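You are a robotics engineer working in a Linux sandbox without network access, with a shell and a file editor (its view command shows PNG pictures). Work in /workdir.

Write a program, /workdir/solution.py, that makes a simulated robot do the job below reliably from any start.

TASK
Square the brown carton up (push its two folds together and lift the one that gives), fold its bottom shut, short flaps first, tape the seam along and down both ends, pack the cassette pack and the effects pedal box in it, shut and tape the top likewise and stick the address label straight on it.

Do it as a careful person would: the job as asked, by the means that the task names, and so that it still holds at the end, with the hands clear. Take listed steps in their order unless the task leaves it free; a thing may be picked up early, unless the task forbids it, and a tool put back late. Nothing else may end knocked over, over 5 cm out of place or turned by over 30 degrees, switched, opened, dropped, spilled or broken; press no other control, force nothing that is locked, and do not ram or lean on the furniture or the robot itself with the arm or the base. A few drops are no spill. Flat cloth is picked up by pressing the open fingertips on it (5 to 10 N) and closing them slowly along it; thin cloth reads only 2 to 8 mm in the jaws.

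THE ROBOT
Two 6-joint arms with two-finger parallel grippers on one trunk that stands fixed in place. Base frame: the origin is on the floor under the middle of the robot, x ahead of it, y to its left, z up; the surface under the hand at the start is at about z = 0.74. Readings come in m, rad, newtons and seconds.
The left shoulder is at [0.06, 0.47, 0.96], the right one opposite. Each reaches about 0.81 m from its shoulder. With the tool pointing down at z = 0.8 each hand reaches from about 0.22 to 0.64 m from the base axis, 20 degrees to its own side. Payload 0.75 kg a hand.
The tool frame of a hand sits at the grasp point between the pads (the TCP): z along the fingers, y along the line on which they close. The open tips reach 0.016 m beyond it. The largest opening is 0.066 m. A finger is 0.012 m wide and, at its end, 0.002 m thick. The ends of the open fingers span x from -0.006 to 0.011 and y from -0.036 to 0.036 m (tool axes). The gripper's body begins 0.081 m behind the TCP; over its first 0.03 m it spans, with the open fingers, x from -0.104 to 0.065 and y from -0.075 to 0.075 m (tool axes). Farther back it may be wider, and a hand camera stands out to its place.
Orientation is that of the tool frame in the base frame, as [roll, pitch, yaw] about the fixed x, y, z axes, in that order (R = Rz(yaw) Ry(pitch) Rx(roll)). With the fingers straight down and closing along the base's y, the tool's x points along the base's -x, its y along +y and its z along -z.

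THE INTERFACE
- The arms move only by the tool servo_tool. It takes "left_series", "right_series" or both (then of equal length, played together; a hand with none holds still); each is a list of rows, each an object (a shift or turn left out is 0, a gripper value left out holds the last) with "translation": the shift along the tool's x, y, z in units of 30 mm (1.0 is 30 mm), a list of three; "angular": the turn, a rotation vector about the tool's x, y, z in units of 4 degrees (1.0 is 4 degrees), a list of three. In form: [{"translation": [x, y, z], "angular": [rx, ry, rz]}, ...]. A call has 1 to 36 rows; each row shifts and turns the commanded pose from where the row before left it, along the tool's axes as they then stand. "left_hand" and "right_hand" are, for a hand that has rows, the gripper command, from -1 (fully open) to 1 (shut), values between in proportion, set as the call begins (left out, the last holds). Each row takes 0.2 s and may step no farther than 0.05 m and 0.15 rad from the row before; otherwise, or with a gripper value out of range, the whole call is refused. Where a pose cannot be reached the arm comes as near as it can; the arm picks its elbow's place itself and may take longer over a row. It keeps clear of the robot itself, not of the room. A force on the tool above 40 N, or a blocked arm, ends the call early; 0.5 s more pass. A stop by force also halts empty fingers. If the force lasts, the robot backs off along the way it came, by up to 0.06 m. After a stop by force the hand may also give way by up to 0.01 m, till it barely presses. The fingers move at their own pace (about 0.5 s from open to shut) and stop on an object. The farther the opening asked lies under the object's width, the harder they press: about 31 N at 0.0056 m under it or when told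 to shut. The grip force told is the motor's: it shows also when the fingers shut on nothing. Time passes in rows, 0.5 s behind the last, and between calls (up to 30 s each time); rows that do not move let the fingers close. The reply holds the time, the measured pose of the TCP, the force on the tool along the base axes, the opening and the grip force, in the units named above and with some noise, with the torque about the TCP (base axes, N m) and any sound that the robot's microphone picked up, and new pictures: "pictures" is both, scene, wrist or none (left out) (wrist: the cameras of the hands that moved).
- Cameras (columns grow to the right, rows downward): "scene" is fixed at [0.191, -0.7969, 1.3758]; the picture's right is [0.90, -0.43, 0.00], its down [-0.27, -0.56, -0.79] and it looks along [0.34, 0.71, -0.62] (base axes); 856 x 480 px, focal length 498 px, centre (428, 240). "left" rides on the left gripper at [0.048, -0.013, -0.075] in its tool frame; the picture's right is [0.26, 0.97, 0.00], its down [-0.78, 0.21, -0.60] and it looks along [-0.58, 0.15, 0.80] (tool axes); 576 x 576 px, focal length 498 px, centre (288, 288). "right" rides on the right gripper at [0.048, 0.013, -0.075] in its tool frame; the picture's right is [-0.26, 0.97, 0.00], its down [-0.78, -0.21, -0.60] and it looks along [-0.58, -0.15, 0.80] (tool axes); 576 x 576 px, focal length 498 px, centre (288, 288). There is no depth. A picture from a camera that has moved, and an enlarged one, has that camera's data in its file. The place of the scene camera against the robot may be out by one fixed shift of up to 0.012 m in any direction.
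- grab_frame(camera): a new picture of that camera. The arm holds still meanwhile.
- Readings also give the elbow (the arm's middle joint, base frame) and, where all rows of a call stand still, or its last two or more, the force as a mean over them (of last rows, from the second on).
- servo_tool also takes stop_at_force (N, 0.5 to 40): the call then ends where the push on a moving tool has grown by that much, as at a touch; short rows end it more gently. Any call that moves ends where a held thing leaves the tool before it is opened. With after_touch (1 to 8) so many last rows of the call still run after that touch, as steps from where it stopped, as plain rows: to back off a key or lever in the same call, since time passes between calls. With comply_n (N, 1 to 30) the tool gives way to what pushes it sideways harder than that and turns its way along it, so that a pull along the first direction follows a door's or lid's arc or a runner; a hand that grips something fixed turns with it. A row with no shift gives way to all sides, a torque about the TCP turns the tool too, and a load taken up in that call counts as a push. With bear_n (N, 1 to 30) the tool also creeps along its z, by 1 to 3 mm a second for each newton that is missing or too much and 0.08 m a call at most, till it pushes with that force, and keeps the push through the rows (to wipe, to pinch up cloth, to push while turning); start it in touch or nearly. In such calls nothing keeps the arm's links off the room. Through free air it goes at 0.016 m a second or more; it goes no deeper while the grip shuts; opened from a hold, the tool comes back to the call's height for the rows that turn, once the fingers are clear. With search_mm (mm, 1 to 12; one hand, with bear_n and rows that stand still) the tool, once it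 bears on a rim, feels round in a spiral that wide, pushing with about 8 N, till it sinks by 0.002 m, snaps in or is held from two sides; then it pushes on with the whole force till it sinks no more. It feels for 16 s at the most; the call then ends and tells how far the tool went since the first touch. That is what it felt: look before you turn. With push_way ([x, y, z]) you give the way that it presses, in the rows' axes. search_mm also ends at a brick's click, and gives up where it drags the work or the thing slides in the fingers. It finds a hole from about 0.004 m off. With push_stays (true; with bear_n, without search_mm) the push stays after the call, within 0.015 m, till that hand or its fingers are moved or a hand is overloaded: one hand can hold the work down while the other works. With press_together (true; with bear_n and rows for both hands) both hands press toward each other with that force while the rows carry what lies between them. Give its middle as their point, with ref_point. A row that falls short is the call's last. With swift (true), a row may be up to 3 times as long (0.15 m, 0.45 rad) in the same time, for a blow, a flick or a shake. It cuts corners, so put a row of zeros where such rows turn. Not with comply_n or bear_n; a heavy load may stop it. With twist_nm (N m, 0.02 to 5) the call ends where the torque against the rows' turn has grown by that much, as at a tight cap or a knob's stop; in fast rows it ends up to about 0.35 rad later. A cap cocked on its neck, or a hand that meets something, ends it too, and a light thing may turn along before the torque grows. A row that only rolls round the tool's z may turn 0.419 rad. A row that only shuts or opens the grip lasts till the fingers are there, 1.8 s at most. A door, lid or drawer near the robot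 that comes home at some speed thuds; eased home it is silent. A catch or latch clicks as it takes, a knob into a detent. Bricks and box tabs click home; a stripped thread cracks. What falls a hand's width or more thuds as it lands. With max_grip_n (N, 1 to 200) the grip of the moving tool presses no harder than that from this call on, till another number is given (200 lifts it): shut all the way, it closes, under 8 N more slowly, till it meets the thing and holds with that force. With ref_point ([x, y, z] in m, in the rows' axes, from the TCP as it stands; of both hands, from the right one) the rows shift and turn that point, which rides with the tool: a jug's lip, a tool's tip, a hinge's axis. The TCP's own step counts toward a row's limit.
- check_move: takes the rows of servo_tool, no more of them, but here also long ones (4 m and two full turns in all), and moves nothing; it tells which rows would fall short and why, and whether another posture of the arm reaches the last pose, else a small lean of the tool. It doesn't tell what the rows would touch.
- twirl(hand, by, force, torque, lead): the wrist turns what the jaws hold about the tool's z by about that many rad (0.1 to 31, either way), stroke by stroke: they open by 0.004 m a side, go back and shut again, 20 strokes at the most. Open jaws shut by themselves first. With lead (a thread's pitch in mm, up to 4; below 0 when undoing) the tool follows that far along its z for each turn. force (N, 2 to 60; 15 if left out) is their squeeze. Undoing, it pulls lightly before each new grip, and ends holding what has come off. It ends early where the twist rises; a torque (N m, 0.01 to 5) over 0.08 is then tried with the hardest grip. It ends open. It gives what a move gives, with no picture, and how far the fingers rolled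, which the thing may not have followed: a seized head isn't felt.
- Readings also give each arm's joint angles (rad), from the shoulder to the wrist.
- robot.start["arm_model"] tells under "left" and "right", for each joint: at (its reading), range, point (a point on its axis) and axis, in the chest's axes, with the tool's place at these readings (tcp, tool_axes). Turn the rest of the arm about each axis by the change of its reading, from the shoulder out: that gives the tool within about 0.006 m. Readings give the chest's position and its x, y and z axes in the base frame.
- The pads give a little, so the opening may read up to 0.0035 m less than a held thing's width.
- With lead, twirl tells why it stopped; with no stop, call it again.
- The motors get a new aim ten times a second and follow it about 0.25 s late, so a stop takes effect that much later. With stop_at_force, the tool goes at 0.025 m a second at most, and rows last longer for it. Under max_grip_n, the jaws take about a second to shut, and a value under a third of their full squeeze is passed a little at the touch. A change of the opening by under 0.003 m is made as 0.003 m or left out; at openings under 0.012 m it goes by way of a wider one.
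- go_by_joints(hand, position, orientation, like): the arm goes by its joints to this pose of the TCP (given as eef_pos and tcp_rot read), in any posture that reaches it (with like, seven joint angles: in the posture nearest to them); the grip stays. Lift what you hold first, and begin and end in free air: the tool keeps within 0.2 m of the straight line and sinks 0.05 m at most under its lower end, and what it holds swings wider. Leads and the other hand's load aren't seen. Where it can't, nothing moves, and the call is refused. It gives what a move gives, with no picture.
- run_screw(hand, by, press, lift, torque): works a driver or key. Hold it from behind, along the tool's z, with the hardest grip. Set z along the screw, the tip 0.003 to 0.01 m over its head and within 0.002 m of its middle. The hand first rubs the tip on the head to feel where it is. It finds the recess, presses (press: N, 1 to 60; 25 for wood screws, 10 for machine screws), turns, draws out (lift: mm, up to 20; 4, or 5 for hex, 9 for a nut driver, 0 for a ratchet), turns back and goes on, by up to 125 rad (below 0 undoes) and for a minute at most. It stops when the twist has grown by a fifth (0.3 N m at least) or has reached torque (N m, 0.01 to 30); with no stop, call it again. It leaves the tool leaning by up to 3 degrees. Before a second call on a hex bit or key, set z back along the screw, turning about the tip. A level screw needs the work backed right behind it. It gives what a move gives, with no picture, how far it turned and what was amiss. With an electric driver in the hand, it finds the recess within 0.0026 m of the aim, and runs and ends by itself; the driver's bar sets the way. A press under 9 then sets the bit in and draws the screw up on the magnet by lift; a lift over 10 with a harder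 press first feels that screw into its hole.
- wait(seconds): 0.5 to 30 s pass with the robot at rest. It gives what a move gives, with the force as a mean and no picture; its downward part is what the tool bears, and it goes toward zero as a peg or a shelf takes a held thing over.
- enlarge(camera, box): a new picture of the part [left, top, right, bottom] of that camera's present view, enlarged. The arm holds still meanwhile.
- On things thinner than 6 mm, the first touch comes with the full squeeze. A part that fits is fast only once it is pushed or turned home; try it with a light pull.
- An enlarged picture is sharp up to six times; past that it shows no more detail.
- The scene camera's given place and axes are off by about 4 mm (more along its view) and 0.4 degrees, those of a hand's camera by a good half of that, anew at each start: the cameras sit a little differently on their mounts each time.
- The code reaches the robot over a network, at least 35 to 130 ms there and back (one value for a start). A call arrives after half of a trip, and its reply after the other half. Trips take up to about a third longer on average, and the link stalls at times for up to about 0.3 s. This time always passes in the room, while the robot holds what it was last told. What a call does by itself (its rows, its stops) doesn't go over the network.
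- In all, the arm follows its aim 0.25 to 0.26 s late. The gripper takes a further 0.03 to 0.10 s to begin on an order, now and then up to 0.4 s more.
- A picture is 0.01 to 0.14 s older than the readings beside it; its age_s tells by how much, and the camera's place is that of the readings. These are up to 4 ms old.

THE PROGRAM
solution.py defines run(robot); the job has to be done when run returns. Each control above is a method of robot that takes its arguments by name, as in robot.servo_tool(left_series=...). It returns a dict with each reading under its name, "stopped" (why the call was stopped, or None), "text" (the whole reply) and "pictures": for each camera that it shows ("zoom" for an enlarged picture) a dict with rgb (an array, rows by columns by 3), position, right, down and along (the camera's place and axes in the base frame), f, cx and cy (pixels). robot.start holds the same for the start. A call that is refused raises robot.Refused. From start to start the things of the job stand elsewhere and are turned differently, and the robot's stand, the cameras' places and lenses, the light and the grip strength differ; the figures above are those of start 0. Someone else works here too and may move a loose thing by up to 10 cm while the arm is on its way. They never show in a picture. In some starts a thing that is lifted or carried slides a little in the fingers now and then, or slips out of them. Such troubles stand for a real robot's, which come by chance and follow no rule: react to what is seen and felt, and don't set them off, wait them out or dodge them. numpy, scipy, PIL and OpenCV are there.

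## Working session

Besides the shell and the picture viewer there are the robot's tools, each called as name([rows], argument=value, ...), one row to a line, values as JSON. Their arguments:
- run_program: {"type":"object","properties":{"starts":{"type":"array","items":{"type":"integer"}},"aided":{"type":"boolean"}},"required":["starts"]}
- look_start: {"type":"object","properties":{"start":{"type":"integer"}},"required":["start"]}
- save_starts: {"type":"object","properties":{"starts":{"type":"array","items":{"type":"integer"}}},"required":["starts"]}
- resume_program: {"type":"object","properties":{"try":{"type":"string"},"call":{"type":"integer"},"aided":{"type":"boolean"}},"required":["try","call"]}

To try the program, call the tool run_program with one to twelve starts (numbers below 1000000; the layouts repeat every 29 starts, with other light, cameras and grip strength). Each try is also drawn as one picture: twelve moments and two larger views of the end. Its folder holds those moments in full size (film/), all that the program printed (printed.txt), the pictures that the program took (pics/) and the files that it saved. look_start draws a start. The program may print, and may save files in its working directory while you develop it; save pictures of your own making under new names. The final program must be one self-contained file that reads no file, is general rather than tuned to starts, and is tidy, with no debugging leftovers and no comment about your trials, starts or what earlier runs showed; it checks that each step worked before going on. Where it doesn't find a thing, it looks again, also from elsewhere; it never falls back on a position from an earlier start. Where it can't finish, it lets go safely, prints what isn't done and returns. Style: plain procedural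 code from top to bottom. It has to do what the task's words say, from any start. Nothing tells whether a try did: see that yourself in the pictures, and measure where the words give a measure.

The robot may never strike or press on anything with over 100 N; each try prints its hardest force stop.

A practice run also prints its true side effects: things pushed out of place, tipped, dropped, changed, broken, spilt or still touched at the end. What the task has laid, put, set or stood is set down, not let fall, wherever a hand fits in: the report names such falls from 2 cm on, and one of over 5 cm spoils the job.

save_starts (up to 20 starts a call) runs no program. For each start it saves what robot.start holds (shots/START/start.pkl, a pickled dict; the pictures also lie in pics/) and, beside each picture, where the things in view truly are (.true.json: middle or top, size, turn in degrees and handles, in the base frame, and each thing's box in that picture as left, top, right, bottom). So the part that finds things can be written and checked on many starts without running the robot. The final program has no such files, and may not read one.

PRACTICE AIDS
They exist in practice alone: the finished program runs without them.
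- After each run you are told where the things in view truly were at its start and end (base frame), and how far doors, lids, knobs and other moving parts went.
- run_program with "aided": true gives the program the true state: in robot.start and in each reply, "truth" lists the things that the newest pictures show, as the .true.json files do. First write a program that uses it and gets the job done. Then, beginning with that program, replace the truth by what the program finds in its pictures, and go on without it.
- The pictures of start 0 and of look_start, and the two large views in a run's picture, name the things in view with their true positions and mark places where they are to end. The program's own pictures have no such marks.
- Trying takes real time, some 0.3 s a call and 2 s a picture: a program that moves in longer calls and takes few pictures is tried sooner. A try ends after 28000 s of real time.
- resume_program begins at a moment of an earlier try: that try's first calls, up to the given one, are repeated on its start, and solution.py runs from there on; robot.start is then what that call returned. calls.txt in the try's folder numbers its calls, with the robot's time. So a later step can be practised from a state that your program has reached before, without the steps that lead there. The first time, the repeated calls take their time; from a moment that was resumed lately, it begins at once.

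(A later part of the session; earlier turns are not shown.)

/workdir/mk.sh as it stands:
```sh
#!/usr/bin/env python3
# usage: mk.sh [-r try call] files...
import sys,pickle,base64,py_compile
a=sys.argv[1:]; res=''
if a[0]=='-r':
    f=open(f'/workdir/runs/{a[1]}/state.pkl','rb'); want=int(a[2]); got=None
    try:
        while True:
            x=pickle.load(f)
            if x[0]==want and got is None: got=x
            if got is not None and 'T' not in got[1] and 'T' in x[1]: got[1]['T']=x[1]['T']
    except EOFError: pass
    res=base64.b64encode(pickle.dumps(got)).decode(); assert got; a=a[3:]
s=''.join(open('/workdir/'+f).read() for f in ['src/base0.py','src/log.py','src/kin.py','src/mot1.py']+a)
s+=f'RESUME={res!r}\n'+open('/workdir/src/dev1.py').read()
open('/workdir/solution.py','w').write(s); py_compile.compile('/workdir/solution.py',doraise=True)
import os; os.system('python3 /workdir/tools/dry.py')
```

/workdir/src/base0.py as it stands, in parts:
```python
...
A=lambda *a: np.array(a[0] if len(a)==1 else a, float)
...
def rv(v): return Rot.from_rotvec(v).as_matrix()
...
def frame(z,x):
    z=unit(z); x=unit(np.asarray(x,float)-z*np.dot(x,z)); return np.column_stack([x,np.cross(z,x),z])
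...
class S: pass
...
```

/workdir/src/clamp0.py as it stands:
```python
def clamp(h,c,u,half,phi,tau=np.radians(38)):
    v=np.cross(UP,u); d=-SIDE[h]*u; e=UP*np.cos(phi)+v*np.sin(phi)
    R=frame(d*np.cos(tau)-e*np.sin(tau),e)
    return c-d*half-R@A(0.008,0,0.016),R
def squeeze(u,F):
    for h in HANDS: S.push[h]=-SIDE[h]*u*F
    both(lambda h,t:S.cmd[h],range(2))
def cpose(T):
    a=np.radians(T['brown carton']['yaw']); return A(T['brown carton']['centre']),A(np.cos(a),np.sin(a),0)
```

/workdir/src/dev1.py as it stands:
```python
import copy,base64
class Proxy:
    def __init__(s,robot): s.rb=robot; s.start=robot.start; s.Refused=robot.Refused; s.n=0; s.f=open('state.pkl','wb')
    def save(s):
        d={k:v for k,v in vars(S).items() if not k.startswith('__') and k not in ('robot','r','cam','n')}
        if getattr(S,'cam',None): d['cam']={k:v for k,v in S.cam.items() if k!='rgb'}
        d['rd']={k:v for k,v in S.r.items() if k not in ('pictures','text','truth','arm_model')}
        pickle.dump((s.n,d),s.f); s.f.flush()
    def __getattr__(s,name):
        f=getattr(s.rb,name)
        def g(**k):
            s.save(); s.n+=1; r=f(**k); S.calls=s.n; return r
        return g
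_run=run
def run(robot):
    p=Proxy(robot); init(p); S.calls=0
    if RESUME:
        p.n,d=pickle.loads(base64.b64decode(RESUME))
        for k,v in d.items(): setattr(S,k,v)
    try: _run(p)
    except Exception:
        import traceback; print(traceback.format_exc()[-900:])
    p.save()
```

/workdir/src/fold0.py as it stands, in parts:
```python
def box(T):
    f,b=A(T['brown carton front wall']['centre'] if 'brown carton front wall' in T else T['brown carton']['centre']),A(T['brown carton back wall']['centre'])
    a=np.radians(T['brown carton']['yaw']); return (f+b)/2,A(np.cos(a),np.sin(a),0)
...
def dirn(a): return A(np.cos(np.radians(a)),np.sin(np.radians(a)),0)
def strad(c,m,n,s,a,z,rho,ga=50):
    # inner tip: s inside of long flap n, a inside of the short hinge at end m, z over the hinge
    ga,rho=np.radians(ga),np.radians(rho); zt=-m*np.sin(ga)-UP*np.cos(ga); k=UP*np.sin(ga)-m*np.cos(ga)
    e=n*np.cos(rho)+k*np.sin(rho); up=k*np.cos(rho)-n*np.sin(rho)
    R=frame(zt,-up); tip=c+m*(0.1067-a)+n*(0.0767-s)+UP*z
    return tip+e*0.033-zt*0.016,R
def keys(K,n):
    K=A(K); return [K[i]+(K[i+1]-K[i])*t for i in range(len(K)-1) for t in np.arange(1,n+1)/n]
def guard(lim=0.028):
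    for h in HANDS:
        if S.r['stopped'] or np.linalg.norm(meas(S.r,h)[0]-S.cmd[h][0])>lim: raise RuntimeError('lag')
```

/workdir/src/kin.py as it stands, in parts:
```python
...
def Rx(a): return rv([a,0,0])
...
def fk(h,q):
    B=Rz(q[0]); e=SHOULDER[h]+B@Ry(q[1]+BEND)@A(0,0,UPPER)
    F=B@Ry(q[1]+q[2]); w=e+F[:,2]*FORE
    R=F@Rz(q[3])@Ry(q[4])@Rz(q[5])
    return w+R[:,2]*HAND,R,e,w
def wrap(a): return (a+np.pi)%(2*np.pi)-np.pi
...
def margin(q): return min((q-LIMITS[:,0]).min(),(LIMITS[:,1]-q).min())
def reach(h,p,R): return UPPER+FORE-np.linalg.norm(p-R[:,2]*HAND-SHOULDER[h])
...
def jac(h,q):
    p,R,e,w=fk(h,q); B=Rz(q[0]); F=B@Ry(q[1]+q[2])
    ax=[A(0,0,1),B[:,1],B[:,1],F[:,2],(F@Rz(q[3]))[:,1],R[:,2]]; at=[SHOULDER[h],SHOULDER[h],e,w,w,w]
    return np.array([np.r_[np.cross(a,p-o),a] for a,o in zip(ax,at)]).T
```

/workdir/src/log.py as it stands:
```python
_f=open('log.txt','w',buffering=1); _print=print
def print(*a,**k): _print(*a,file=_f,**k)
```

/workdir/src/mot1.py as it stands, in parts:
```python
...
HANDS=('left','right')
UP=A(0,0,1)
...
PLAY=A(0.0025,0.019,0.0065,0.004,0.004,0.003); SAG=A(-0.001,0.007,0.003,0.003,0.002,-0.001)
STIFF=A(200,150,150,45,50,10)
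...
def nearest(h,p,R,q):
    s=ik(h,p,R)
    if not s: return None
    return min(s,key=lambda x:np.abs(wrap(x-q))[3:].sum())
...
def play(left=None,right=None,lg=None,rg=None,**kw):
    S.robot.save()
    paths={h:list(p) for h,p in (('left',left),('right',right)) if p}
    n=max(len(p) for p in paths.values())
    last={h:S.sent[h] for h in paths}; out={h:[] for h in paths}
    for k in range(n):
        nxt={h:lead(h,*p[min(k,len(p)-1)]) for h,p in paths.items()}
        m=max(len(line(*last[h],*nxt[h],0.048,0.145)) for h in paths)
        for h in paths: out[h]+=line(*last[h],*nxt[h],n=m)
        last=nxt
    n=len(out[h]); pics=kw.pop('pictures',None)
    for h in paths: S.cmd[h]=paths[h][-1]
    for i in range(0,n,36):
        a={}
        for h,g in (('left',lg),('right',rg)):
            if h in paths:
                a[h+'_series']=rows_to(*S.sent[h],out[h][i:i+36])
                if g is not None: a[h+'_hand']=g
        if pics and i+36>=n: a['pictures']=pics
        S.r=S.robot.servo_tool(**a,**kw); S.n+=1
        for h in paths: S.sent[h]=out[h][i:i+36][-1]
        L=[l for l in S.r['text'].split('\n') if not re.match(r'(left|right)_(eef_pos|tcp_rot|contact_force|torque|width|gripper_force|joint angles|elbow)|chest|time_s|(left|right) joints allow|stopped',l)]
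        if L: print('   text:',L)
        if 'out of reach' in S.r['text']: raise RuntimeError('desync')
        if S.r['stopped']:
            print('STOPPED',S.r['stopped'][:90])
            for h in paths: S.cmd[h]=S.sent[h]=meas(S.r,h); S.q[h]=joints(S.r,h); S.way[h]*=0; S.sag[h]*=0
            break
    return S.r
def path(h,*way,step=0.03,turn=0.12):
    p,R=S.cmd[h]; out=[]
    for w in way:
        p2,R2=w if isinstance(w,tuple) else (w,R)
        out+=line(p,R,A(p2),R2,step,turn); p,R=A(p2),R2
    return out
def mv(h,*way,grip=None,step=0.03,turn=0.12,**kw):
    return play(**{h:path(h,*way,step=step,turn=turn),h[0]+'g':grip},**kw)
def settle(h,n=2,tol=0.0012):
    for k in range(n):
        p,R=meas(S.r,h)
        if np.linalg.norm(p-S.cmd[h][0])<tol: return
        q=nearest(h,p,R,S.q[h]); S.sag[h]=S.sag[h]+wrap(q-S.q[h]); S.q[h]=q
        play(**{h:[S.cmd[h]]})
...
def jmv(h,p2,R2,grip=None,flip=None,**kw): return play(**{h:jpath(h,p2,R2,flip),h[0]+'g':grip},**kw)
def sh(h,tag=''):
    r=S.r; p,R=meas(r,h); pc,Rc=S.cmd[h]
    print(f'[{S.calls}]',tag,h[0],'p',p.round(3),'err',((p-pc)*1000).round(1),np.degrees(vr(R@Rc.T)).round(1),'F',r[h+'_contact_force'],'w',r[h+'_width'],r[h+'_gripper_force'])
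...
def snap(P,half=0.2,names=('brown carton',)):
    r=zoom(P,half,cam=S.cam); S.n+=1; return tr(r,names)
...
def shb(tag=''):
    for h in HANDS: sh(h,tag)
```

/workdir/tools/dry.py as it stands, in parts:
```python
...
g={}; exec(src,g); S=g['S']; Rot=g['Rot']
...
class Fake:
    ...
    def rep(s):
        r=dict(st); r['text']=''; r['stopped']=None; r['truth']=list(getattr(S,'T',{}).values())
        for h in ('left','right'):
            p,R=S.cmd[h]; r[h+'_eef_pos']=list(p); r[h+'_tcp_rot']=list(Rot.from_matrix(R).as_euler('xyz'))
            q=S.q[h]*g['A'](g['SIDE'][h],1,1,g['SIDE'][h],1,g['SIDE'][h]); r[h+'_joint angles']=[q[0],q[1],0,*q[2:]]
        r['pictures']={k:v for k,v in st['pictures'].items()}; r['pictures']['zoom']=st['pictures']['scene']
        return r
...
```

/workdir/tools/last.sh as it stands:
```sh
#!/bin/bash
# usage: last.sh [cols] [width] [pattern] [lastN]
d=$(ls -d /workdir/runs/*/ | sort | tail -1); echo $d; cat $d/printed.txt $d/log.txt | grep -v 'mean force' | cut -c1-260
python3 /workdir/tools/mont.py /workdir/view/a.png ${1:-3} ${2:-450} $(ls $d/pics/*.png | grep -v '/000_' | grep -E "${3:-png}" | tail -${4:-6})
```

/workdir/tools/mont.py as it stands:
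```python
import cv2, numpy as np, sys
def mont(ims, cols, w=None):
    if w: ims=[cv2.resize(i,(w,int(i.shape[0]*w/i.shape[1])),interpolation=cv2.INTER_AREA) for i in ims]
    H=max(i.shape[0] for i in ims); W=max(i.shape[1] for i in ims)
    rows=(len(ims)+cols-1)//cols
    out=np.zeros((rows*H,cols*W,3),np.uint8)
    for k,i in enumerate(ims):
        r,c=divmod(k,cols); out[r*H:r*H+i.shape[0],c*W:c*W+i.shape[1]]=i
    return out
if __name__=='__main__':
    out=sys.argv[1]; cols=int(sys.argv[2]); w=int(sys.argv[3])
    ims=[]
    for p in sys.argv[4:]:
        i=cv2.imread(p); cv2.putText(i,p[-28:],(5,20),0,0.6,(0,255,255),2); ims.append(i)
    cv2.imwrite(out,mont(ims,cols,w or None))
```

run_program(starts=[2,24,28], aided=true)

```text
start 2: the program ran to its end; ended at 104 s after 65 calls; force stops 0; side effects: none; picture: runs/051_start2/film.png
truly, at the start (base frame, m): brown carton middle [0.49, -0.055, 0.742], turned -90.0 degrees; cassette pack middle [0.506, 0.219, 0.775], turned -127.0 degrees; brown carton inside top [0.445, -0.055, 0.818], turned -90.0 degrees; effects pedal box middle [0.401, 0.102, 0.764], turned 19.0 degrees; address label middle [0.62, 0.24, 0.815], turned -90.0 degrees; brown carton back bottom flap middle [0.401, -0.205, 0.751], turned to 0.0 degrees (shut 90.0, open 0.0); brown carton front bottom flap middle [0.401, -0.055, 0.742], turned to 0.0 degrees (shut 90.0, open 0.0); brown carton left bottom flap middle [0.405, -0.025, 0.748], turned to 0.0 degrees (shut 90.0, open 0.0); brown carton back wall middle [0.49, -0.205, 0.751], turned to 178.0 degrees (shut 90.0, open 0.0); brown carton left wall middle [0.49, -0.025, 0.748], turned to 2.0 degrees (shut 90.0, open 0.0); label feeder middle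 [0.646, 0.24, 0.777], turned -90.0 degrees; brown carton back top flap middle [0.579, -0.205, 0.751], turned to 0.0 degrees (shut 90.0, open 0.0); brown carton left top flap middle [0.575, -0.025, 0.748], turned to 0.0 degrees (shut 90.0, open 0.0); brown carton front top flap middle [0.579, -0.055, 0.742], turned to 0.0 degrees (shut 90.0, open 0.0)
truly, at the end (base frame, m): brown carton middle [0.49, -0.055, 0.742], turned -90.0 degrees; cassette pack middle [0.506, 0.219, 0.775], turned -127.0 degrees; brown carton inside top [0.445, -0.055, 0.818], turned -90.0 degrees; effects pedal box middle [0.401, 0.102, 0.764], turned 19.0 degrees; address label middle [0.62, 0.24, 0.815], turned -90.0 degrees; brown carton right bottom flap middle [0.405, -0.235, 0.744], turned to -0.0 degrees (shut 90.0, open 0.0); red tape gun middle [0.529, -0.486, 0.769], turned 10.0 degrees; brown carton back bottom flap middle [0.401, -0.205, 0.751], turned to 0.0 degrees (shut 90.0, open 0.0); brown carton right wall middle [0.49, -0.235, 0.744], turned to 2.0 degrees (shut 90.0, open 0.0); brown carton back wall middle [0.49, -0.205, 0.751], turned to 178.0 degrees (shut 90.0, open 0.0); brown carton right top flap middle [0.575, -0.235, 0.744], turned to -0.0 degrees (shut 90.0, open 0.0); brown carton back top flap middle [0.579, -0.205, 0.751], turned to 0.0 degrees (shut 90.0, open 0.0)
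truly, parts that move: brown carton back bottom flap turns from 90 (shut) to 0 (open) degrees: 0 at the start, 0 to 0 on the way, 0 at the end; brown carton front bottom flap turns from 90 (shut) to 0 (open) degrees: 0 at the start, 0 to 0 on the way, 0 at the end; brown carton left bottom flap turns from 90 (shut) to 0 (open) degrees: 0 at the start, 0 to 0 on the way, 0 at the end; brown carton back wall turns from 90 (shut) to 0 (open) degrees: 178 at the start, 178 to 178 on the way, 178 at the end; brown carton left wall turns from 90 (shut) to 0 (open) degrees: 2 at the start, 2 to 2 on the way, 2 at the end; brown carton back top flap turns from 90 (shut) to 0 (open) degrees: 0 at the start, 0 to 0 on the way, 0 at the end; brown carton left top flap turns from 90 (shut) to 0 (open) degrees: 0 at the start, 0 to 0 on the way, 0 at the end; brown carton front top flap turns from 90 (shut) to 0 (open) degrees: 0 at the start, 0 to 0 on the way, 0 at the end

start 24: the program ran to its end; ended at 106 s after 65 calls; force stops 0; side effects: none; picture: runs/051_start24/film.png
truly, at the start (base frame, m): brown carton middle [0.444, -0.12, 0.742], turned -110.0 degrees; cassette pack middle [0.402, 0.09, 0.775], turned -102.0 degrees; brown carton inside top [0.402, -0.105, 0.818], turned -110.0 degrees; effects pedal box middle [0.295, 0.147, 0.764], turned -82.0 degrees; address label middle [0.52, 0.14, 0.815], turned -90.0 degrees; brown carton back bottom flap middle [0.309, -0.231, 0.751], turned to 0.0 degrees (shut 90.0, open 0.0); brown carton front bottom flap middle [0.36, -0.09, 0.742], turned to 0.0 degrees (shut 90.0, open 0.0); brown carton left bottom flap middle [0.374, -0.063, 0.748], turned to 0.0 degrees (shut 90.0, open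 0.0); brown carton back wall middle [0.393, -0.261, 0.751], turned to 178.0 degrees (shut 90.0, open 0.0); brown carton left wall middle [0.454, -0.092, 0.748], turned to 2.0 degrees (shut 90.0, open 0.0); brown carton back top flap middle [0.476, -0.291, 0.751], turned to 0.0 degrees (shut 90.0, open 0.0); brown carton left top flap middle [0.534, -0.121, 0.748], turned to 0.0 degrees (shut 90.0, open 0.0); brown carton front top flap middle [0.527, -0.15, 0.742], turned to 0.0 degrees (shut 90.0, open 0.0); label feeder middle [0.546, 0.14, 0.777], turned -90.0 degrees
truly, at the end (base frame, m): brown carton middle [0.444, -0.12, 0.742], turned -110.0 degrees; cassette pack middle [0.402, 0.09, 0.775], turned -102.0 degrees; brown carton inside top [0.402, -0.105, 0.818], turned -110.0 degrees; effects pedal box middle [0.295, 0.147, 0.764], turned -82.0 degrees; address label middle [0.52, 0.14, 0.815], turned -90.0 degrees; brown carton right wall middle [0.383, -0.29, 0.744], turned to 2.0 degrees (shut 90.0, open 0.0); brown carton back wall middle [0.393, -0.261, 0.751], turned to 178.0 degrees (shut 90.0, open 0.0); red tape gun middle [0.429, -0.586, 0.769], turned 10.0 degrees; brown carton right top flap middle [0.463, -0.318, 0.744], turned to -0.0 degrees (shut 90.0, open 0.0); brown carton back bottom flap middle [0.309, -0.231, 0.751], turned to 0.0 degrees (shut 90.0, open 0.0); brown carton back top flap middle [0.476, -0.291, 0.751], turned to 0.0 degrees (shut 90.0, open 0.0)
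truly, parts that move: brown carton back bottom flap turns from 90 (shut) to 0 (open) degrees: 0 at the start, 0 to 0 on the way, 0 at the end; brown carton front bottom flap turns from 90 (shut) to 0 (open) degrees: 0 at the start, 0 to 0 on the way, 0 at the end; brown carton left bottom flap turns from 90 (shut) to 0 (open) degrees: 0 at the start, 0 to 0 on the way, 0 at the end; brown carton back wall turns from 90 (shut) to 0 (open) degrees: 178 at the start, 178 to 178 on the way, 178 at the end; brown carton left wall turns from 90 (shut) to 0 (open) degrees: 2 at the start, 2 to 2 on the way, 2 at the end; brown carton back top flap turns from 90 (shut) to 0 (open) degrees: 0 at the start, 0 to 0 on the way, 0 at the end; brown carton left top flap turns from 90 (shut) to 0 (open) degrees: 0 at the start, 0 to 0 on the way, 0 at the end; brown carton front top flap turns from 90 (shut) to 0 (open) degrees: 0 at the start, 0 to 0 on the way, 0 at the end

start 28: the program ran to its end; ended at 105 s after 65 calls; force stops 0; side effects: none; picture: runs/051_start28/film.png
truly, at the start (base frame, m): cassette pack middle [0.552, -0.005, 0.775], turned 3.0 degrees; brown carton inside top [0.291, -0.081, 0.818], turned -74.0 degrees; effects pedal box middle [0.357, 0.142, 0.764], turned -9.0 degrees; address label middle [0.528, 0.163, 0.815], turned -96.0 degrees; label feeder middle [0.554, 0.16, 0.777], turned -96.0 degrees; brown carton left top flap middle [0.407, -0.016, 0.748], turned to 0.0 degrees (shut 90.0, open 0.0); brown carton back bottom flap middle [0.29, -0.237, 0.751], turned to 0.0 degrees (shut 90.0, open 0.0); brown carton back wall middle [0.376, -0.213, 0.751], turned to 178.0 degrees (shut 90.0, open 0.0); brown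 carton front top flap middle [0.42, -0.044, 0.742], turned to 0.0 degrees (shut 90.0, open 0.0); brown carton left wall middle [0.326, -0.04, 0.748], turned to 2.0 degrees (shut 90.0, open 0.0); brown carton front bottom flap middle [0.249, -0.093, 0.742], turned to 0.0 degrees (shut 90.0, open 0.0); brown carton left bottom flap middle [0.244, -0.063, 0.748], turned to 0.0 degrees (shut 90.0, open 0.0); brown carton back top flap middle [0.461, -0.188, 0.751], turned to 0.0 degrees (shut 90.0, open 0.0)
truly, at the end (base frame, m): cassette pack middle [0.552, -0.005, 0.775], turned 3.0 degrees; brown carton inside top [0.291, -0.081, 0.818], turned -74.0 degrees; effects pedal box middle [0.357, 0.142, 0.764], turned -9.0 degrees; address label middle [0.528, 0.163, 0.815], turned -96.0 degrees; brown carton right bottom flap middle [0.302, -0.265, 0.744], turned to -0.0 degrees (shut 90.0, open 0.0); brown carton back bottom flap middle [0.29, -0.237, 0.751], turned to 0.0 degrees (shut 90.0, open 0.0); brown carton right wall middle [0.384, -0.242, 0.744], turned to 2.0 degrees (shut 90.0, open 0.0); brown carton back wall middle [0.376, -0.213, 0.751], turned to 178.0 degrees (shut 90.0, open 0.0); red tape gun middle [0.491, -0.573, 0.769], turned -11.0 degrees; brown carton back top flap middle [0.461, -0.188, 0.751], turned to 0.0 degrees (shut 90.0, open 0.0); label feeder middle [0.554, 0.16, 0.777], turned -96.0 degrees
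truly, parts that move: brown carton left top flap turns from 90 (shut) to 0 (open) degrees: 0 at the start, 0 to 0 on the way, 0 at the end; brown carton back bottom flap turns from 90 (shut) to 0 (open) degrees: 0 at the start, 0 to 0 on the way, 0 at the end; brown carton back wall turns from 90 (shut) to 0 (open) degrees: 178 at the start, 178 to 178 on the way, 178 at the end; brown carton front top flap turns from 90 (shut) to 0 (open) degrees: 0 at the start, 0 to 0 on the way, 0 at the end; brown carton left wall turns from 90 (shut) to 0 (open) degrees: 2 at the start, 2 to 2 on the way, 2 at the end; brown carton front bottom flap turns from 90 (shut) to 0 (open) degrees: 0 at the start, 0 to 0 on the way, 0 at the end; brown carton left bottom flap turns from 90 (shut) to 0 (open) degrees: 0 at the start, 0 to 0 on the way, 0 at the end; brown carton back top flap turns from 90 (shut) to 0 (open) degrees: 0 at the start, 0 to 0 on the way, 0 at the end
```

```bash
cd /workdir && for s in 2 24 28; do python3 tools/cal.py 051_start$s >/dev/null; python3 tools/cal2.py 051_start$s | head -2; done; python3 tools/cal3.py ot 050_start9 050_start38 051_start2 051_start24 051_start28
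```

```text
rms px 0.2291671536411861
[-0.8645  0.0019  0.5027] -0.06933723218147099 [ 0.002   0.0077  0.0006  0.0053  0.0014 -0.0011]
rms px 0.21529260197384972
[-0.8669  0.0051  0.4984] 0.02150834311288649 [ 0.0009 -0.0027 -0.0051 -0.0056 -0.0026  0.0025]
rms px 0.2366128479745735
[-0.8525 -0.1697  0.4944] 0.030291728421283894 [-0.0014  0.0027 -0.0015  0.0004  0.0031  0.005 ]
050_start9 ot resid mm [0.3 0.5 0.5] deg [0.06 0.08 0.07] gauge [-3.3  3.2  4.5 -0.5 -1.5  4.1 -3.6]
    l  off [-0.6   0.15  0.19  2.05 -0.73 -0.76] t [-3.   1.2  2.3 -0.2  0.1]
    r  off [-0.65  0.06  0.2   2.09 -1.14  1.95] t [ 0.  -0.   5.   0.  -0.2]
050_start38 ot resid mm [0.4 0.5 0.6] deg [0.04 0.08 0.06] gauge [ 3.9  3.6  1.5  2.3 -1.8  7.1  6.1]
    l  off [-0.67  0.19  0.11  2.09 -0.72 -0.48] t [ 1.5 -0.5  0.8 -0.2  0.1]
    r  off [-0.69 -0.02  0.25  2.11 -1.11  1.85] t [ 2.6  2.4 -2.5 -0.1  0.1]
051_start2 ot resid mm [0.5 0.6 0.5] deg [0.08 0.09 0.08] gauge [-1.7  3.7 -1.8 -0.5  4.1  3.   2.3]
    l  off [-2.16  0.33 -0.39  5.75 -1.12 -0.51] t [ 1.2  0.4 -1.  -0.1  0.1]
    r  off [-0.87 -0.05  0.07  2.1  -0.83 -2.34] t [-4.  -1.5  2.4 -0.   0.1]
051_start24 ot resid mm [0.3 0.4 0.3] deg [0.07 0.05 0.07] gauge [ 1.8 -6.  -1.7 -5.7  2.3 -9.  -2.2]
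    l  off [ 0.56 -0.6   0.29 -0.53  1.03  0.29] t [ 4.4 -2.4 -5.8  0.3 -0.2]
    r  off [-0.57 -0.27 -0.01  2.61 -0.23  0.13] t [ 4.2 -0.5 -1.2 -0.3  0.1]
051_start28 ot resid mm [0.4 0.7 0.7] deg [0.19 0.16 0.15] gauge [ 2.3  2.9  2.   4.6 -4.9 -0.3 -2. ]
    l  off [-0.42  0.28 -0.02  2.22  0.42 -0.59] t [-1.1 -1.8  0.9 -0.1 -0.1]
    r  off [-1.03  0.04 -0.33  3.1  -0.07 -0.24] t [ 3.   0.2 -4.5  0.   0.3]
Traceback (most recent call last):
  File "/workdir/tools/cal.py", line 38, in <module>
    cv2.imwrite('/workdir/view/a.png',np.hstack([cv2.resize(W[k],(400,320)) for k in (1,5,40)]))
                                                            ~^^^
IndexError: list index out of range
Traceback (most recent call last):
  File "/workdir/tools/cal.py", line 38, in <module>
    cv2.imwrite('/workdir/view/a.png',np.hstack([cv2.resize(W[k],(400,320)) for k in (1,5,40)]))
                                                            ~^^^
IndexError: list index out of range
Traceback (most recent call last):
  File "/workdir/tools/cal.py", line 38, in <module>
    cv2.imwrite('/workdir/view/a.png',np.hstack([cv2.resize(W[k],(400,320)) for k in (1,5,40)]))
                                                            ~^^^
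IndexError: list index out of range
```

```bash
cd /workdir && cat > src/off9.py <<'E'
OFF={'left':np.radians([-0.63,0.17,0.15,2.07,-0.72,-0.62]),'right':np.radians([-0.67,0.02,0.22,2.1,-1.12,1.9])}
_meas=meas; _joints=joints
def joints(r,h): return _joints(r,h)+OFF[h]
def meas(r,h):
    q=_joints(r,h); p,R=_meas(r,h); a,Ra=fk(h,q)[:2]; b,Rb=fk(h,q+OFF[h])[:2]
    return p+b-a,Rb@Ra.T@R
def lead(h,p,R):
    q=nearest(h,p,R,S.q[h])
    if q is None or margin(q-OFF[h])<0:
        print('UNREACHABLE',h,p,R[:,2],reach(h,p,R),q); raise RuntimeError('unreachable')
    S.way[h]=np.clip(S.way[h]+wrap(q-S.q[h])/0.0015,-1,1); S.q[h]=q
    return fk(h,q-OFF[h]+PLAY*S.way[h]-S.sag[h]+jac(h,q)[:3].T@S.push[h]/STIFF)[:2]
def rebase():
    if not getattr(S,'based',0):
        for h in HANDS: S.q[h]=S.q[h]+OFF[h]; S.cmd[h]=fk(h,S.q[h])[:2]
        S.based=1
E
sed -i 's/S.cmd\[h\]=S.sent\[h\]=meas(S.r,h);/S.cmd[h]=meas(S.r,h); S.sent[h]=_meas(S.r,h);/' src/mot1.py
python3 - <<'E'
s=open('/workdir/tools/dry.py').read()
s=s.replace("p,R=S.cmd[h];","p,R=g['fk'](h,S.q[h]-g.get('OFF',{h:0})[h])[:2];").replace("q=S.q[h]*","q=(S.q[h]-g.get('OFF',{h:0})[h])*")
open('/workdir/tools/dry.py','w').write(s)
E
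cat > exp/f8.py <<'E'
def seen(d):
    T=snap(S.c); c,u=box(T); c[2]=0.913; S.c=c; d=u*np.sign(u@d); return c,d,-np.cross(d,UP)
def run(robot):
    rebase(); S.c=A(0.42,-0.111,0.913); d=dirn(131); n=-dirn(41)
    p,R=S.cmd['right']; mv('right',(p+UP*0.012+n*0.014,rv(np.cross(UP,n)*0.12)@R),step=0.004)
    p,R=S.cmd['right']; mv('right',p+UP*0.04,p+A(0.04,-0.015,0.04),p+A(0.04,-0.015,0),step=0.01)
    p,R=S.cmd['right']; mv('right',p,grip=0); mv('right',p+UP*0.03,(p+A(0,-0.04,0.11),Rx(0.4)@R),p+A(0.02,-0.14,0.13)); c,d,n=seen(d)
    L=lambda a,z:strad(c,d,-n,0.033,a,z,0,50)
    mv('left',L(-0.03,0.07),grip=-0.3); mv('left',L(0.0,0.05)); settle('left'); mv('left',L(0.04,0.025),L(0.04,-0.01),step=0.008); sh('left'); snap(c)
    mv('left',S.cmd['left'][0],grip=1); sh('left'); c,d,n=seen(d); guard()
    f=lambda k:strad(c,-d,n,*k)
    def go(K,m): play(right=[f(k) for k in keys(K,m)]); shb(); snap(c); guard()
    s=0.036
    jmv('right',*f((s,-0.04,0.1,0,50)),grip=-1); mv('right',f((s,-0.025,0.06,0,50))); settle('right')
    go([(s,-0.025,0.06,0),(s,0,0.06,0),(s,0.025,0.055,0),(s,0.048,0.028,0)],4)
    go([(s,0.048,0.028,0),(s,0.052,0.015,0),(s,0.052,-0.012,0)],4)
    go([(s,0.052,-0.012,0),(0.045,0.052,-0.012,50)],10)
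    go([(0.045,0.052,-0.012,50),(0.085,0.052,-0.012,50)],8)
    go([(0.085,0.052,-0.012,50),(0.105,0.052,-0.008,30),(0.115,0.052,-0.004,0)],6)
E
./mk.sh -r 047_start9 122 src/off9.py src/clamp0.py src/fold0.py exp/f8.py
```

```text
dry ok
```

resume_program(try="047_start9", call=122, aided=true)

```text
start 9: the program ran to its end; ended at 341 s after 26 calls; force stops 0; side effects: post carton is still touched; post carton left bottom is still touched; post carton back bottom is still touched; post carton front bottom is still touched; post carton right bottom is still touched; picture: runs/052_start9/film.png
truly, at the start (base frame, m): brown carton middle [0.49, -0.055, 0.742], turned -90.0 degrees; cassette pack middle [0.548, 0.108, 0.775], turned 164.0 degrees; brown carton inside top [0.445, -0.055, 0.818], turned -90.0 degrees; effects pedal box middle [0.387, 0.18, 0.764], turned -94.0 degrees; address label middle [0.62, 0.24, 0.815], turned -90.0 degrees; brown carton back bottom flap middle [0.401, -0.205, 0.751], turned to 0.0 degrees (shut 90.0, open 0.0); brown carton front bottom flap middle [0.401, -0.055, 0.742], turned to 0.0 degrees (shut 90.0, open 0.0); brown carton back wall middle [0.49, -0.205, 0.751], turned to 178.0 degrees (shut 90.0, open 0.0); brown carton left bottom flap middle [0.405, -0.025, 0.748], turned to 0.0 degrees (shut 90.0, open 0.0); brown carton left wall middle [0.49, -0.025, 0.748], turned to 2.0 degrees (shut 90.0, open 0.0); brown carton back top flap middle [0.579, -0.205, 0.751], turned to 0.0 degrees (shut 90.0, open 0.0); brown carton front top flap middle [0.579, -0.055, 0.742], turned to 0.0 degrees (shut 90.0, open 0.0); brown carton left top flap middle [0.575, -0.025, 0.748], turned to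 0.0 degrees (shut 90.0, open 0.0); label feeder middle [0.646, 0.24, 0.777], turned -90.0 degrees; red tape gun middle [0.529, -0.486, 0.769], turned 10.0 degrees
truly, at the end (base frame, m): brown carton middle [0.534, -0.062, 0.864], turned 142.0 degrees; cassette pack middle [0.551, 0.159, 0.775], turned 172.0 degrees; brown carton inside top [0.488, -0.123, 0.91], turned 142.0 degrees; effects pedal box middle [0.387, 0.18, 0.764], turned -94.0 degrees; address label middle [0.62, 0.24, 0.815], turned -90.0 degrees; brown carton back bottom flap middle [0.441, -0.173, 0.954], turned to 11.7 degrees (shut 90.0, open 0.0); brown carton left bottom flap middle [0.541, -0.161, 0.916], turned to 83.7 degrees (shut 90.0, open 0.0); brown carton right bottom flap middle [0.43, -0.08, 0.907], turned to 97.8 degrees (shut 90.0, open 0.0); brown carton front bottom flap middle [0.535, -0.061, 0.953], turned to 0.2 degrees (shut 90.0, open 0.0); brown carton back wall middle [0.435, -0.18, 0.866], turned to 92.6 degrees (shut 90.0, open 0.0); brown carton right wall middle [0.4, -0.056, 0.865], turned to 87.4 degrees (shut 90.0, open 0.0); brown carton left wall middle [0.569, -0.187, 0.865], turned to 87.4 degrees (shut 90.0, open 0.0); brown carton right top flap middle [0.4, -0.057, 0.78], turned to -0.0 degrees (shut 90.0, open 0.0); brown carton front top flap middle [0.527, -0.071, 0.777], turned to 15.2 degrees (shut 90.0, open 0.0); brown carton back top flap middle [0.433, -0.183, 0.778], turned to -4.4 degrees (shut 90.0, open 0.0); label feeder middle [0.646, 0.24, 0.777], turned -90.0 degrees
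truly, parts that move: brown carton back bottom flap turns from 90 (shut) to 0 (open) degrees: 0 at the start, -1.3 to 14.1 on the way, 11.7 at the end; brown carton front bottom flap turns from 90 (shut) to 0 (open) degrees: 0 at the start, -0.3 to 0.4 on the way, 0.2 at the end; brown carton back wall turns from 90 (shut) to 0 (open) degrees: 178 at the start, 92.6 to 178 on the way, 92.6 at the end; brown carton left bottom flap turns from 90 (shut) to 0 (open) degrees: 0 at the start, 0 to 106.8 on the way, 83.7 at the end; brown carton left wall turns from 90 (shut) to 0 (open) degrees: 2 at the start, 2 to 87.4 on the way, 87.4 at the end; brown carton back top flap turns from 90 (shut) to 0 (open) degrees: 0 at the start, -12.2 to 0.4 on the way, -4.4 at the end; brown carton front top flap turns from 90 (shut) to 0 (open) degrees: 0 at the start, -0.7 to 15.2 on the way, 15.2 at the end; brown carton left top flap turns from 90 (shut) to 0 (open) degrees: 0 at the start, 0 to 1.3 on the way, 1.3 at the end
```

```bash
cd /workdir && tools/last.sh 3 450 zoom 6
```

```text
/workdir/runs/052_start9/
   T[127]: brown carton [0.507, -0.087, 0.866] yaw 132.0 tilt 90 | bb=-1 bt=-0 bw=93 fb=0 ft=-0 lb=0 lt=1 lw=87 rb=55 rt=-0 rw=87 
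[131]  l p [ 0.456 -0.028  0.924] err [ 3.9 -2.6 10.7] [-0.9 -0.6  0.4] F [1.7, -2.4, 6.0] w 0.0425 0.1
   T[132]: brown carton [0.509, -0.088, 0.866] yaw 132.0 tilt 90 | bb=-1 bt=-0 bw=93 fb=0 ft=0 lb=0 lt=1 lw=87 rb=103 rt=-0 rw=87 
[133]  l p [ 0.456 -0.028  0.924] err [ 4.3 -2.3 10.4] [-0.7 -1.   0.2] F [1.3, -0.8, 10.1] w 0.0026 33.3
   T[134]: brown carton [0.508, -0.088, 0.866] yaw 132.0 tilt 90 | bb=-1 bt=0 bw=93 fb=-0 ft=-0 lb=0 lt=1 lw=87 rb=98 rt=-0 rw=87 
[139]  l p [ 0.456 -0.028  0.924] err [ 4.4 -2.2 10.4] [-0.8 -1.2  0.2] F [0.6, -0.1, 9.1] w 0.0026 33.0
[139]  r p [ 0.445 -0.24   0.96 ] err [ 2.9 -0.8  9.2] [ 0.6 -1.1 -0. ] F [7.0, -0.2, 4.2] w 0.0655 0.1
   T[140]: brown carton [0.508, -0.088, 0.866] yaw 132.0 tilt 90 | bb=-1 bt=0 bw=93 fb=-0 ft=0 lb=52 lt=1 lw=87 rb=98 rt=-0 rw=87 
[141]  l p [ 0.457 -0.027  0.923] err [ 5.3 -1.5 10.2] [-0.7 -1.1  0.3] F [-0.2, 0.6, 9.8] w 0.0026 32.6
[141]  r p [ 0.441 -0.232  0.92 ] err [1.6 4.8 8.3] [ 1.3 -1.4  0.7] F [1.2, 0.2, 5.2] w 0.0656 0.0
   T[142]: brown carton [0.509, -0.088, 0.866] yaw 132.0 tilt 90 | bb=-1 bt=-0 bw=93 fb=-0 ft=1 lb=103 lt=1 lw=87 rb=98 rt=-0 rw=87 
[143]  l p [ 0.457 -0.027  0.923] err [ 5.5 -1.3 10.2] [-0.8 -1.1  0.3] F [-0.3, 2.5, 9.7] w 0.0026 33.3
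[143]  r p [ 0.445 -0.209  0.935] err [1.8 1.5 4. ] [ 0.8 -0.9  0.9] F [-8.5, -4.9, 1.6] w 0.0656 0.3
   T[144]: brown carton [0.509, -0.087, 0.866] yaw 132.0 tilt 90 | bb=10 bt=-0 bw=93 fb=-0 ft=1 lb=106 lt=1 lw=87 rb=98 rt=-0 rw=87 
[145]  l p [ 0.473 -0.012  0.921] err [21.6 13.8  8. ] [-0.7 -0.4  2.7] F [3.4, 9.9, 6.3] w 0.0027 33.3
[145]  r p [ 0.475 -0.192  0.935] err [ 1.2 -8.4  4.3] [ 0.3 -0.7  1.3] F [-14.3, -14.1, 5.0] w 0.066 1.0
   T[146]: brown carton [0.528, -0.07, 0.864] yaw 136.0 tilt 89 | bb=14 bt=-0 bw=93 fb=0 ft=14 lb=107 lt=1 lw=87 rb=98 rt=-0 rw=87 
[147]  l p [ 0.474 -0.011  0.921] err [22.3 14.4  8. ] [-1.   0.   3.2] F [5.6, 8.1, 5.9] w 0.0037 32.7
[147]  r p [ 0.495 -0.182  0.936] err [-2.3  1.3 17.2] [0.2 0.6 0.1] F [-19.4, -10.4, 12.4] w 0.066 1.2
   T[148]: brown carton [0.534, -0.062, 0.864] yaw 142.0 tilt 89 | bb=12 bt=-4 bw=93 fb=0 ft=15 lb=84 lt=1 lw=87 rb=98 rt=-0 rw=87 
```

View /workdir/view/a.png

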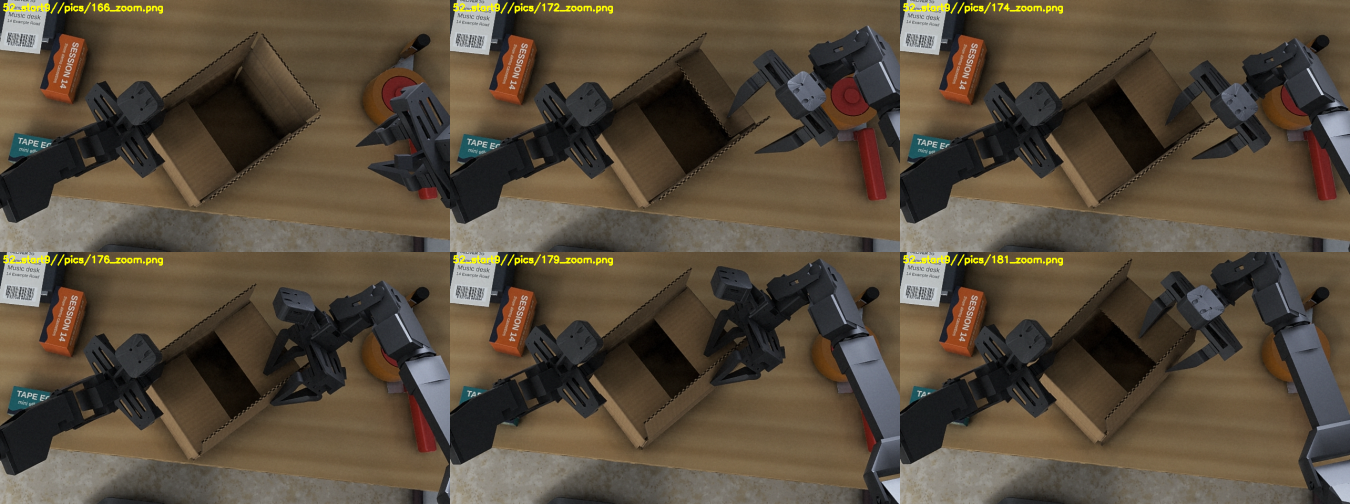

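```bash
cd /workdir && cat >> src/fold0.py <<'E'
def seen(d):
    T=snap(S.c); c,u=box(T); c[2]=S.c[2]; S.c=c; d=u*np.sign(u@d); return c,d,-np.cross(d,UP)
def lever(c,m,n,a,r,be,bh,ga=45,off=0.002):
    # outer tip on the long flap n at radius r and angle be; hand turned about the hinge by bh
    be,bh,ga=np.radians([be,bh,ga]); k=UP*np.cos(bh)-n*np.sin(bh); e=n*np.cos(bh)+UP*np.sin(bh)
    zt=-m*np.sin(ga)-k*np.cos(ga); R=frame(zt,-k)
    tip=c+UP*0.0035+m*(0.1067-a)+n*0.0767+r*(UP*np.cos(be)-n*np.sin(be))+off*(n*np.cos(be)+UP*np.sin(be))
    return tip-e*0.033-zt*0.016,R
def shove(c,m,n,a,r,be,ga=50,off=0.003):
    be,ga=np.radians([be,ga]); R=frame(-n*np.sin(ga)-UP*np.cos(ga),-UP)
    tip=c+UP*0.0035+m*(0.1067-a)+n*0.0767+r*(UP*np.cos(be)-n*np.sin(be))+off*(n*np.cos(be)+UP*np.sin(be))
    return tip-R@A(0.005,0,0.016),R
E
cat > exp/f10.py <<'E'
def run(robot):
    c,d,n=seen(dirn(132))
    mv('right',strad(c,-d,n,0.033,0.045,-0.012,0,50),step=0.004); mv('right',S.cmd['right'][0],grip=1); shb(); snap(c)
    mv('left',S.cmd['left'][0],grip=-1); 
    def go(h,P): play(**{h:P}); shb(); snap(c); guard()
    f=lambda k:lever(c,d,-n,*k)
    go('left',path('left',f((0.045,-0.014,0,0)),step=0.006))
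    r=lambda b:(0.066*np.sin(np.radians(b))-0.016)/np.cos(np.radians(b))
    go('left',[f((0.045,r(b),b,b,45,0.002-0.006*b/25)) for b in range(3,26,3)])
    go('left',[f((0.045,r(b),b,b,45,-0.004)) for b in range(27,52,3)])
    go('left',[f(k) for k in keys([(0.045,0.056,51,51,45,-0.004),(0.045,0.062,75,20,45,-0.004),(0.045,0.062,100,-10,45,-0.004)],6)])
    mv('right',S.cmd['right'][0],grip=-0.5); p,R=S.cmd['right']; mv('right',p-R[:,2]*0.1); snap(c)
    g=lambda r,b:shove(c,-d,n,0.08,r,b)
    mv('right',p-R[:,2]*0.1+n*0.08,grip=1); mv('right',g(0.075,-45),g(0.062,-12)); settle('right')
    go('right',[g(0.062,b) for b in range(-10,50,5)])
    go('right',[g(0.062,b) for b in range(50,104,5)])
E
./mk.sh -r 052_start9 142 src/off9.py src/clamp0.py src/fold0.py exp/f10.py
```

```text
dry ok
```

resume_program(try="052_start9", call=142, aided=true)

```text
start 9: the program ran to its end; ended at 340 s after 7 calls; force stops 0; side effects: post carton back is still touched; post carton left bottom is still touched; post carton right bottom is still touched; picture: runs/053_start9/film.png
truly, at the start (base frame, m): brown carton middle [0.49, -0.055, 0.742], turned -90.0 degrees; cassette pack middle [0.548, 0.108, 0.775], turned 164.0 degrees; brown carton inside top [0.445, -0.055, 0.818], turned -90.0 degrees; effects pedal box middle [0.387, 0.18, 0.764], turned -94.0 degrees; address label middle [0.62, 0.24, 0.815], turned -90.0 degrees; brown carton back bottom flap middle [0.401, -0.205, 0.751], turned to 0.0 degrees (shut 90.0, open 0.0); brown carton front bottom flap middle [0.401, -0.055, 0.742], turned to 0.0 degrees (shut 90.0, open 0.0); brown carton back wall middle [0.49, -0.205, 0.751], turned to 178.0 degrees (shut 90.0, open 0.0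); brown carton left bottom flap middle [0.405, -0.025, 0.748], turned to 0.0 degrees (shut 90.0, open 0.0); brown carton left wall middle [0.49, -0.025, 0.748], turned to 2.0 degrees (shut 90.0, open 0.0); brown carton back top flap middle [0.579, -0.205, 0.751], turned to 0.0 degrees (shut 90.0, open 0.0); brown carton front top flap middle [0.579, -0.055, 0.742], turned to 0.0 degrees (shut 90.0, open 0.0); brown carton left top flap middle [0.575, -0.025, 0.748], turned to 0.0 degrees (shut 90.0, open 0.0); label feeder middle [0.646, 0.24, 0.777], turned -90.0 degrees; red tape gun middle [0.529, -0.486, 0.769], turned 10.0 degrees
truly, at the end (base frame, m): brown carton middle [0.504, -0.098, 0.866], turned 135.0 degrees; cassette pack middle [0.551, 0.159, 0.775], turned 172.0 degrees; brown carton inside top [0.45, -0.152, 0.911], turned 135.0 degrees; effects pedal box middle [0.387, 0.18, 0.764], turned -94.0 degrees; address label middle [0.62, 0.24, 0.815], turned -90.0 degrees; brown carton left bottom flap middle [0.498, -0.198, 0.903], turned to 105.0 degrees (shut 90.0, open 0.0); brown carton back bottom flap middle [0.39, -0.203, 0.955], turned to -1.3 degrees (shut 90.0, open 0.0); brown carton front bottom flap middle [0.504, -0.098, 0.955], turned to -0.3 degrees (shut 90.0, open 0.0); brown carton back wall middle [0.391, -0.202, 0.866], turned to 92.7 degrees (shut 90.0, open 0.0); brown carton left wall middle [0.523, -0.225, 0.866], turned to 87.3 degrees (shut 90.0, open 0.0); brown carton right bottom flap middle [0.397, -0.103, 0.908], turned to 98.0 degrees (shut 90.0, open 0.0); brown carton right wall middle [0.371, -0.075, 0.866], turned to 87.3 degrees (shut 90.0, open 0.0); brown carton back top flap middle [0.393, -0.2, 0.778],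 turned to 3.8 degrees (shut 90.0, open 0.0); brown carton front top flap middle [0.505, -0.097, 0.778], turned to -2.3 degrees (shut 90.0, open 0.0); brown carton right top flap middle [0.371, -0.075, 0.782], turned to -0.0 degrees (shut 90.0, open 0.0); red tape gun middle [0.529, -0.486, 0.769], turned 10.0 degrees
truly, parts that move: brown carton back bottom flap turns from 90 (shut) to 0 (open) degrees: 0 at the start, -1.3 to 0 on the way, -1.3 at the end; brown carton front bottom flap turns from 90 (shut) to 0 (open) degrees: 0 at the start, -0.3 to 0 on the way, -0.3 at the end; brown carton back wall turns from 90 (shut) to 0 (open) degrees: 178 at the start, 92.6 to 178 on the way, 92.7 at the end; brown carton left bottom flap turns from 90 (shut) to 0 (open) degrees: 0 at the start, 0 to 106.8 on the way, 105 at the end; brown carton left wall turns from 90 (shut) to 0 (open) degrees: 2 at the start, 2 to 87.4 on the way, 87.3 at the end; brown carton back top flap turns from 90 (shut) to 0 (open) degrees: 0 at the start, -12.2 to 3.8 on the way, 3.8 at the end; brown carton front top flap turns from 90 (shut) to 0 (open) degrees: 0 at the start, -2.3 to 3.3 on the way, -2.3 at the end; brown carton left top flap turns from 90 (shut) to 0 (open) degrees: 0 at the start, 0 to 1.3 on the way, 1.3 at the end
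```

```bash
cd /workdir && tools/last.sh 3 450 zoom 6
```

```text
/workdir/runs/053_start9/
   T[143]: brown carton [0.509, -0.088, 0.866] yaw 132.0 tilt 90 | bb=-1 bt=-0 bw=93 fb=-0 ft=1 lb=104 lt=1 lw=87 rb=98 rt=-0 rw=87 
[145]  l p [ 0.457 -0.027  0.924] err [ 5.5 -1.5 10.3] [-0.8 -1.1  0.2] F [1.1, 0.1, 9.3] w 0.0026 32.7
[145]  r p [ 0.443 -0.239  0.917] err [1.  4.4 5.7] [ 0.7 -0.5  0.6] F [-5.7, 0.2, 5.0] w 0.0026 32.6
   T[146]: brown carton [0.509, -0.087, 0.866] yaw 132.0 tilt 90 | bb=-1 bt=-0 bw=93 fb=-0 ft=1 lb=105 lt=1 lw=87 rb=98 rt=-0 rw=87 
[148]  l p [ 0.472 -0.024  0.926] err [36.5 28.3 11.8] [ 0.8 -1.7  3. ] F [-4.0, 28.8, 10.6] w 0.0632 0.1
[148]  r p [ 0.446 -0.252  0.917] err [ 3.3 -9.2  5.5] [ 0.2 -0.4  0.8] F [-7.0, -14.1, 13.4] w 0.0027 33.3
   T[149]: brown carton [0.503, -0.098, 0.866] yaw 135.0 tilt 90 | bb=-1 bt=4 bw=93 fb=-0 ft=-2 lb=105 lt=1 lw=87 rb=98 rt=-0 rw=87 
Traceback (most recent call last):
  File "solution.py", line 318, in run
    try: _run(p)
         ~~~~^^^
  File "solution.py", line 288, in run
    go('left',path('left',f((0.045,-0.014,0,0)),step=0.006))
    ~~^^^^^^^^^^^^^^^^^^^^^^^^^^^^^^^^^^^^^^^^^^^^^^^^^^^^^^
  File "solution.py", line 286, in go
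    def go(h,P): play(**{h:P}); shb(); snap(c); guard()
                                                ~~~~~^^
  File "solution.py", line 269, in guard
    if S.r['stopped'] or np.linalg.norm(meas(S.r,h)[0]-S.cmd[h][0])>lim: raise RuntimeError('lag')
                                                                         ^^^^^^^^^^^^^^^^^^^^^^^^^
RuntimeError: lag
```

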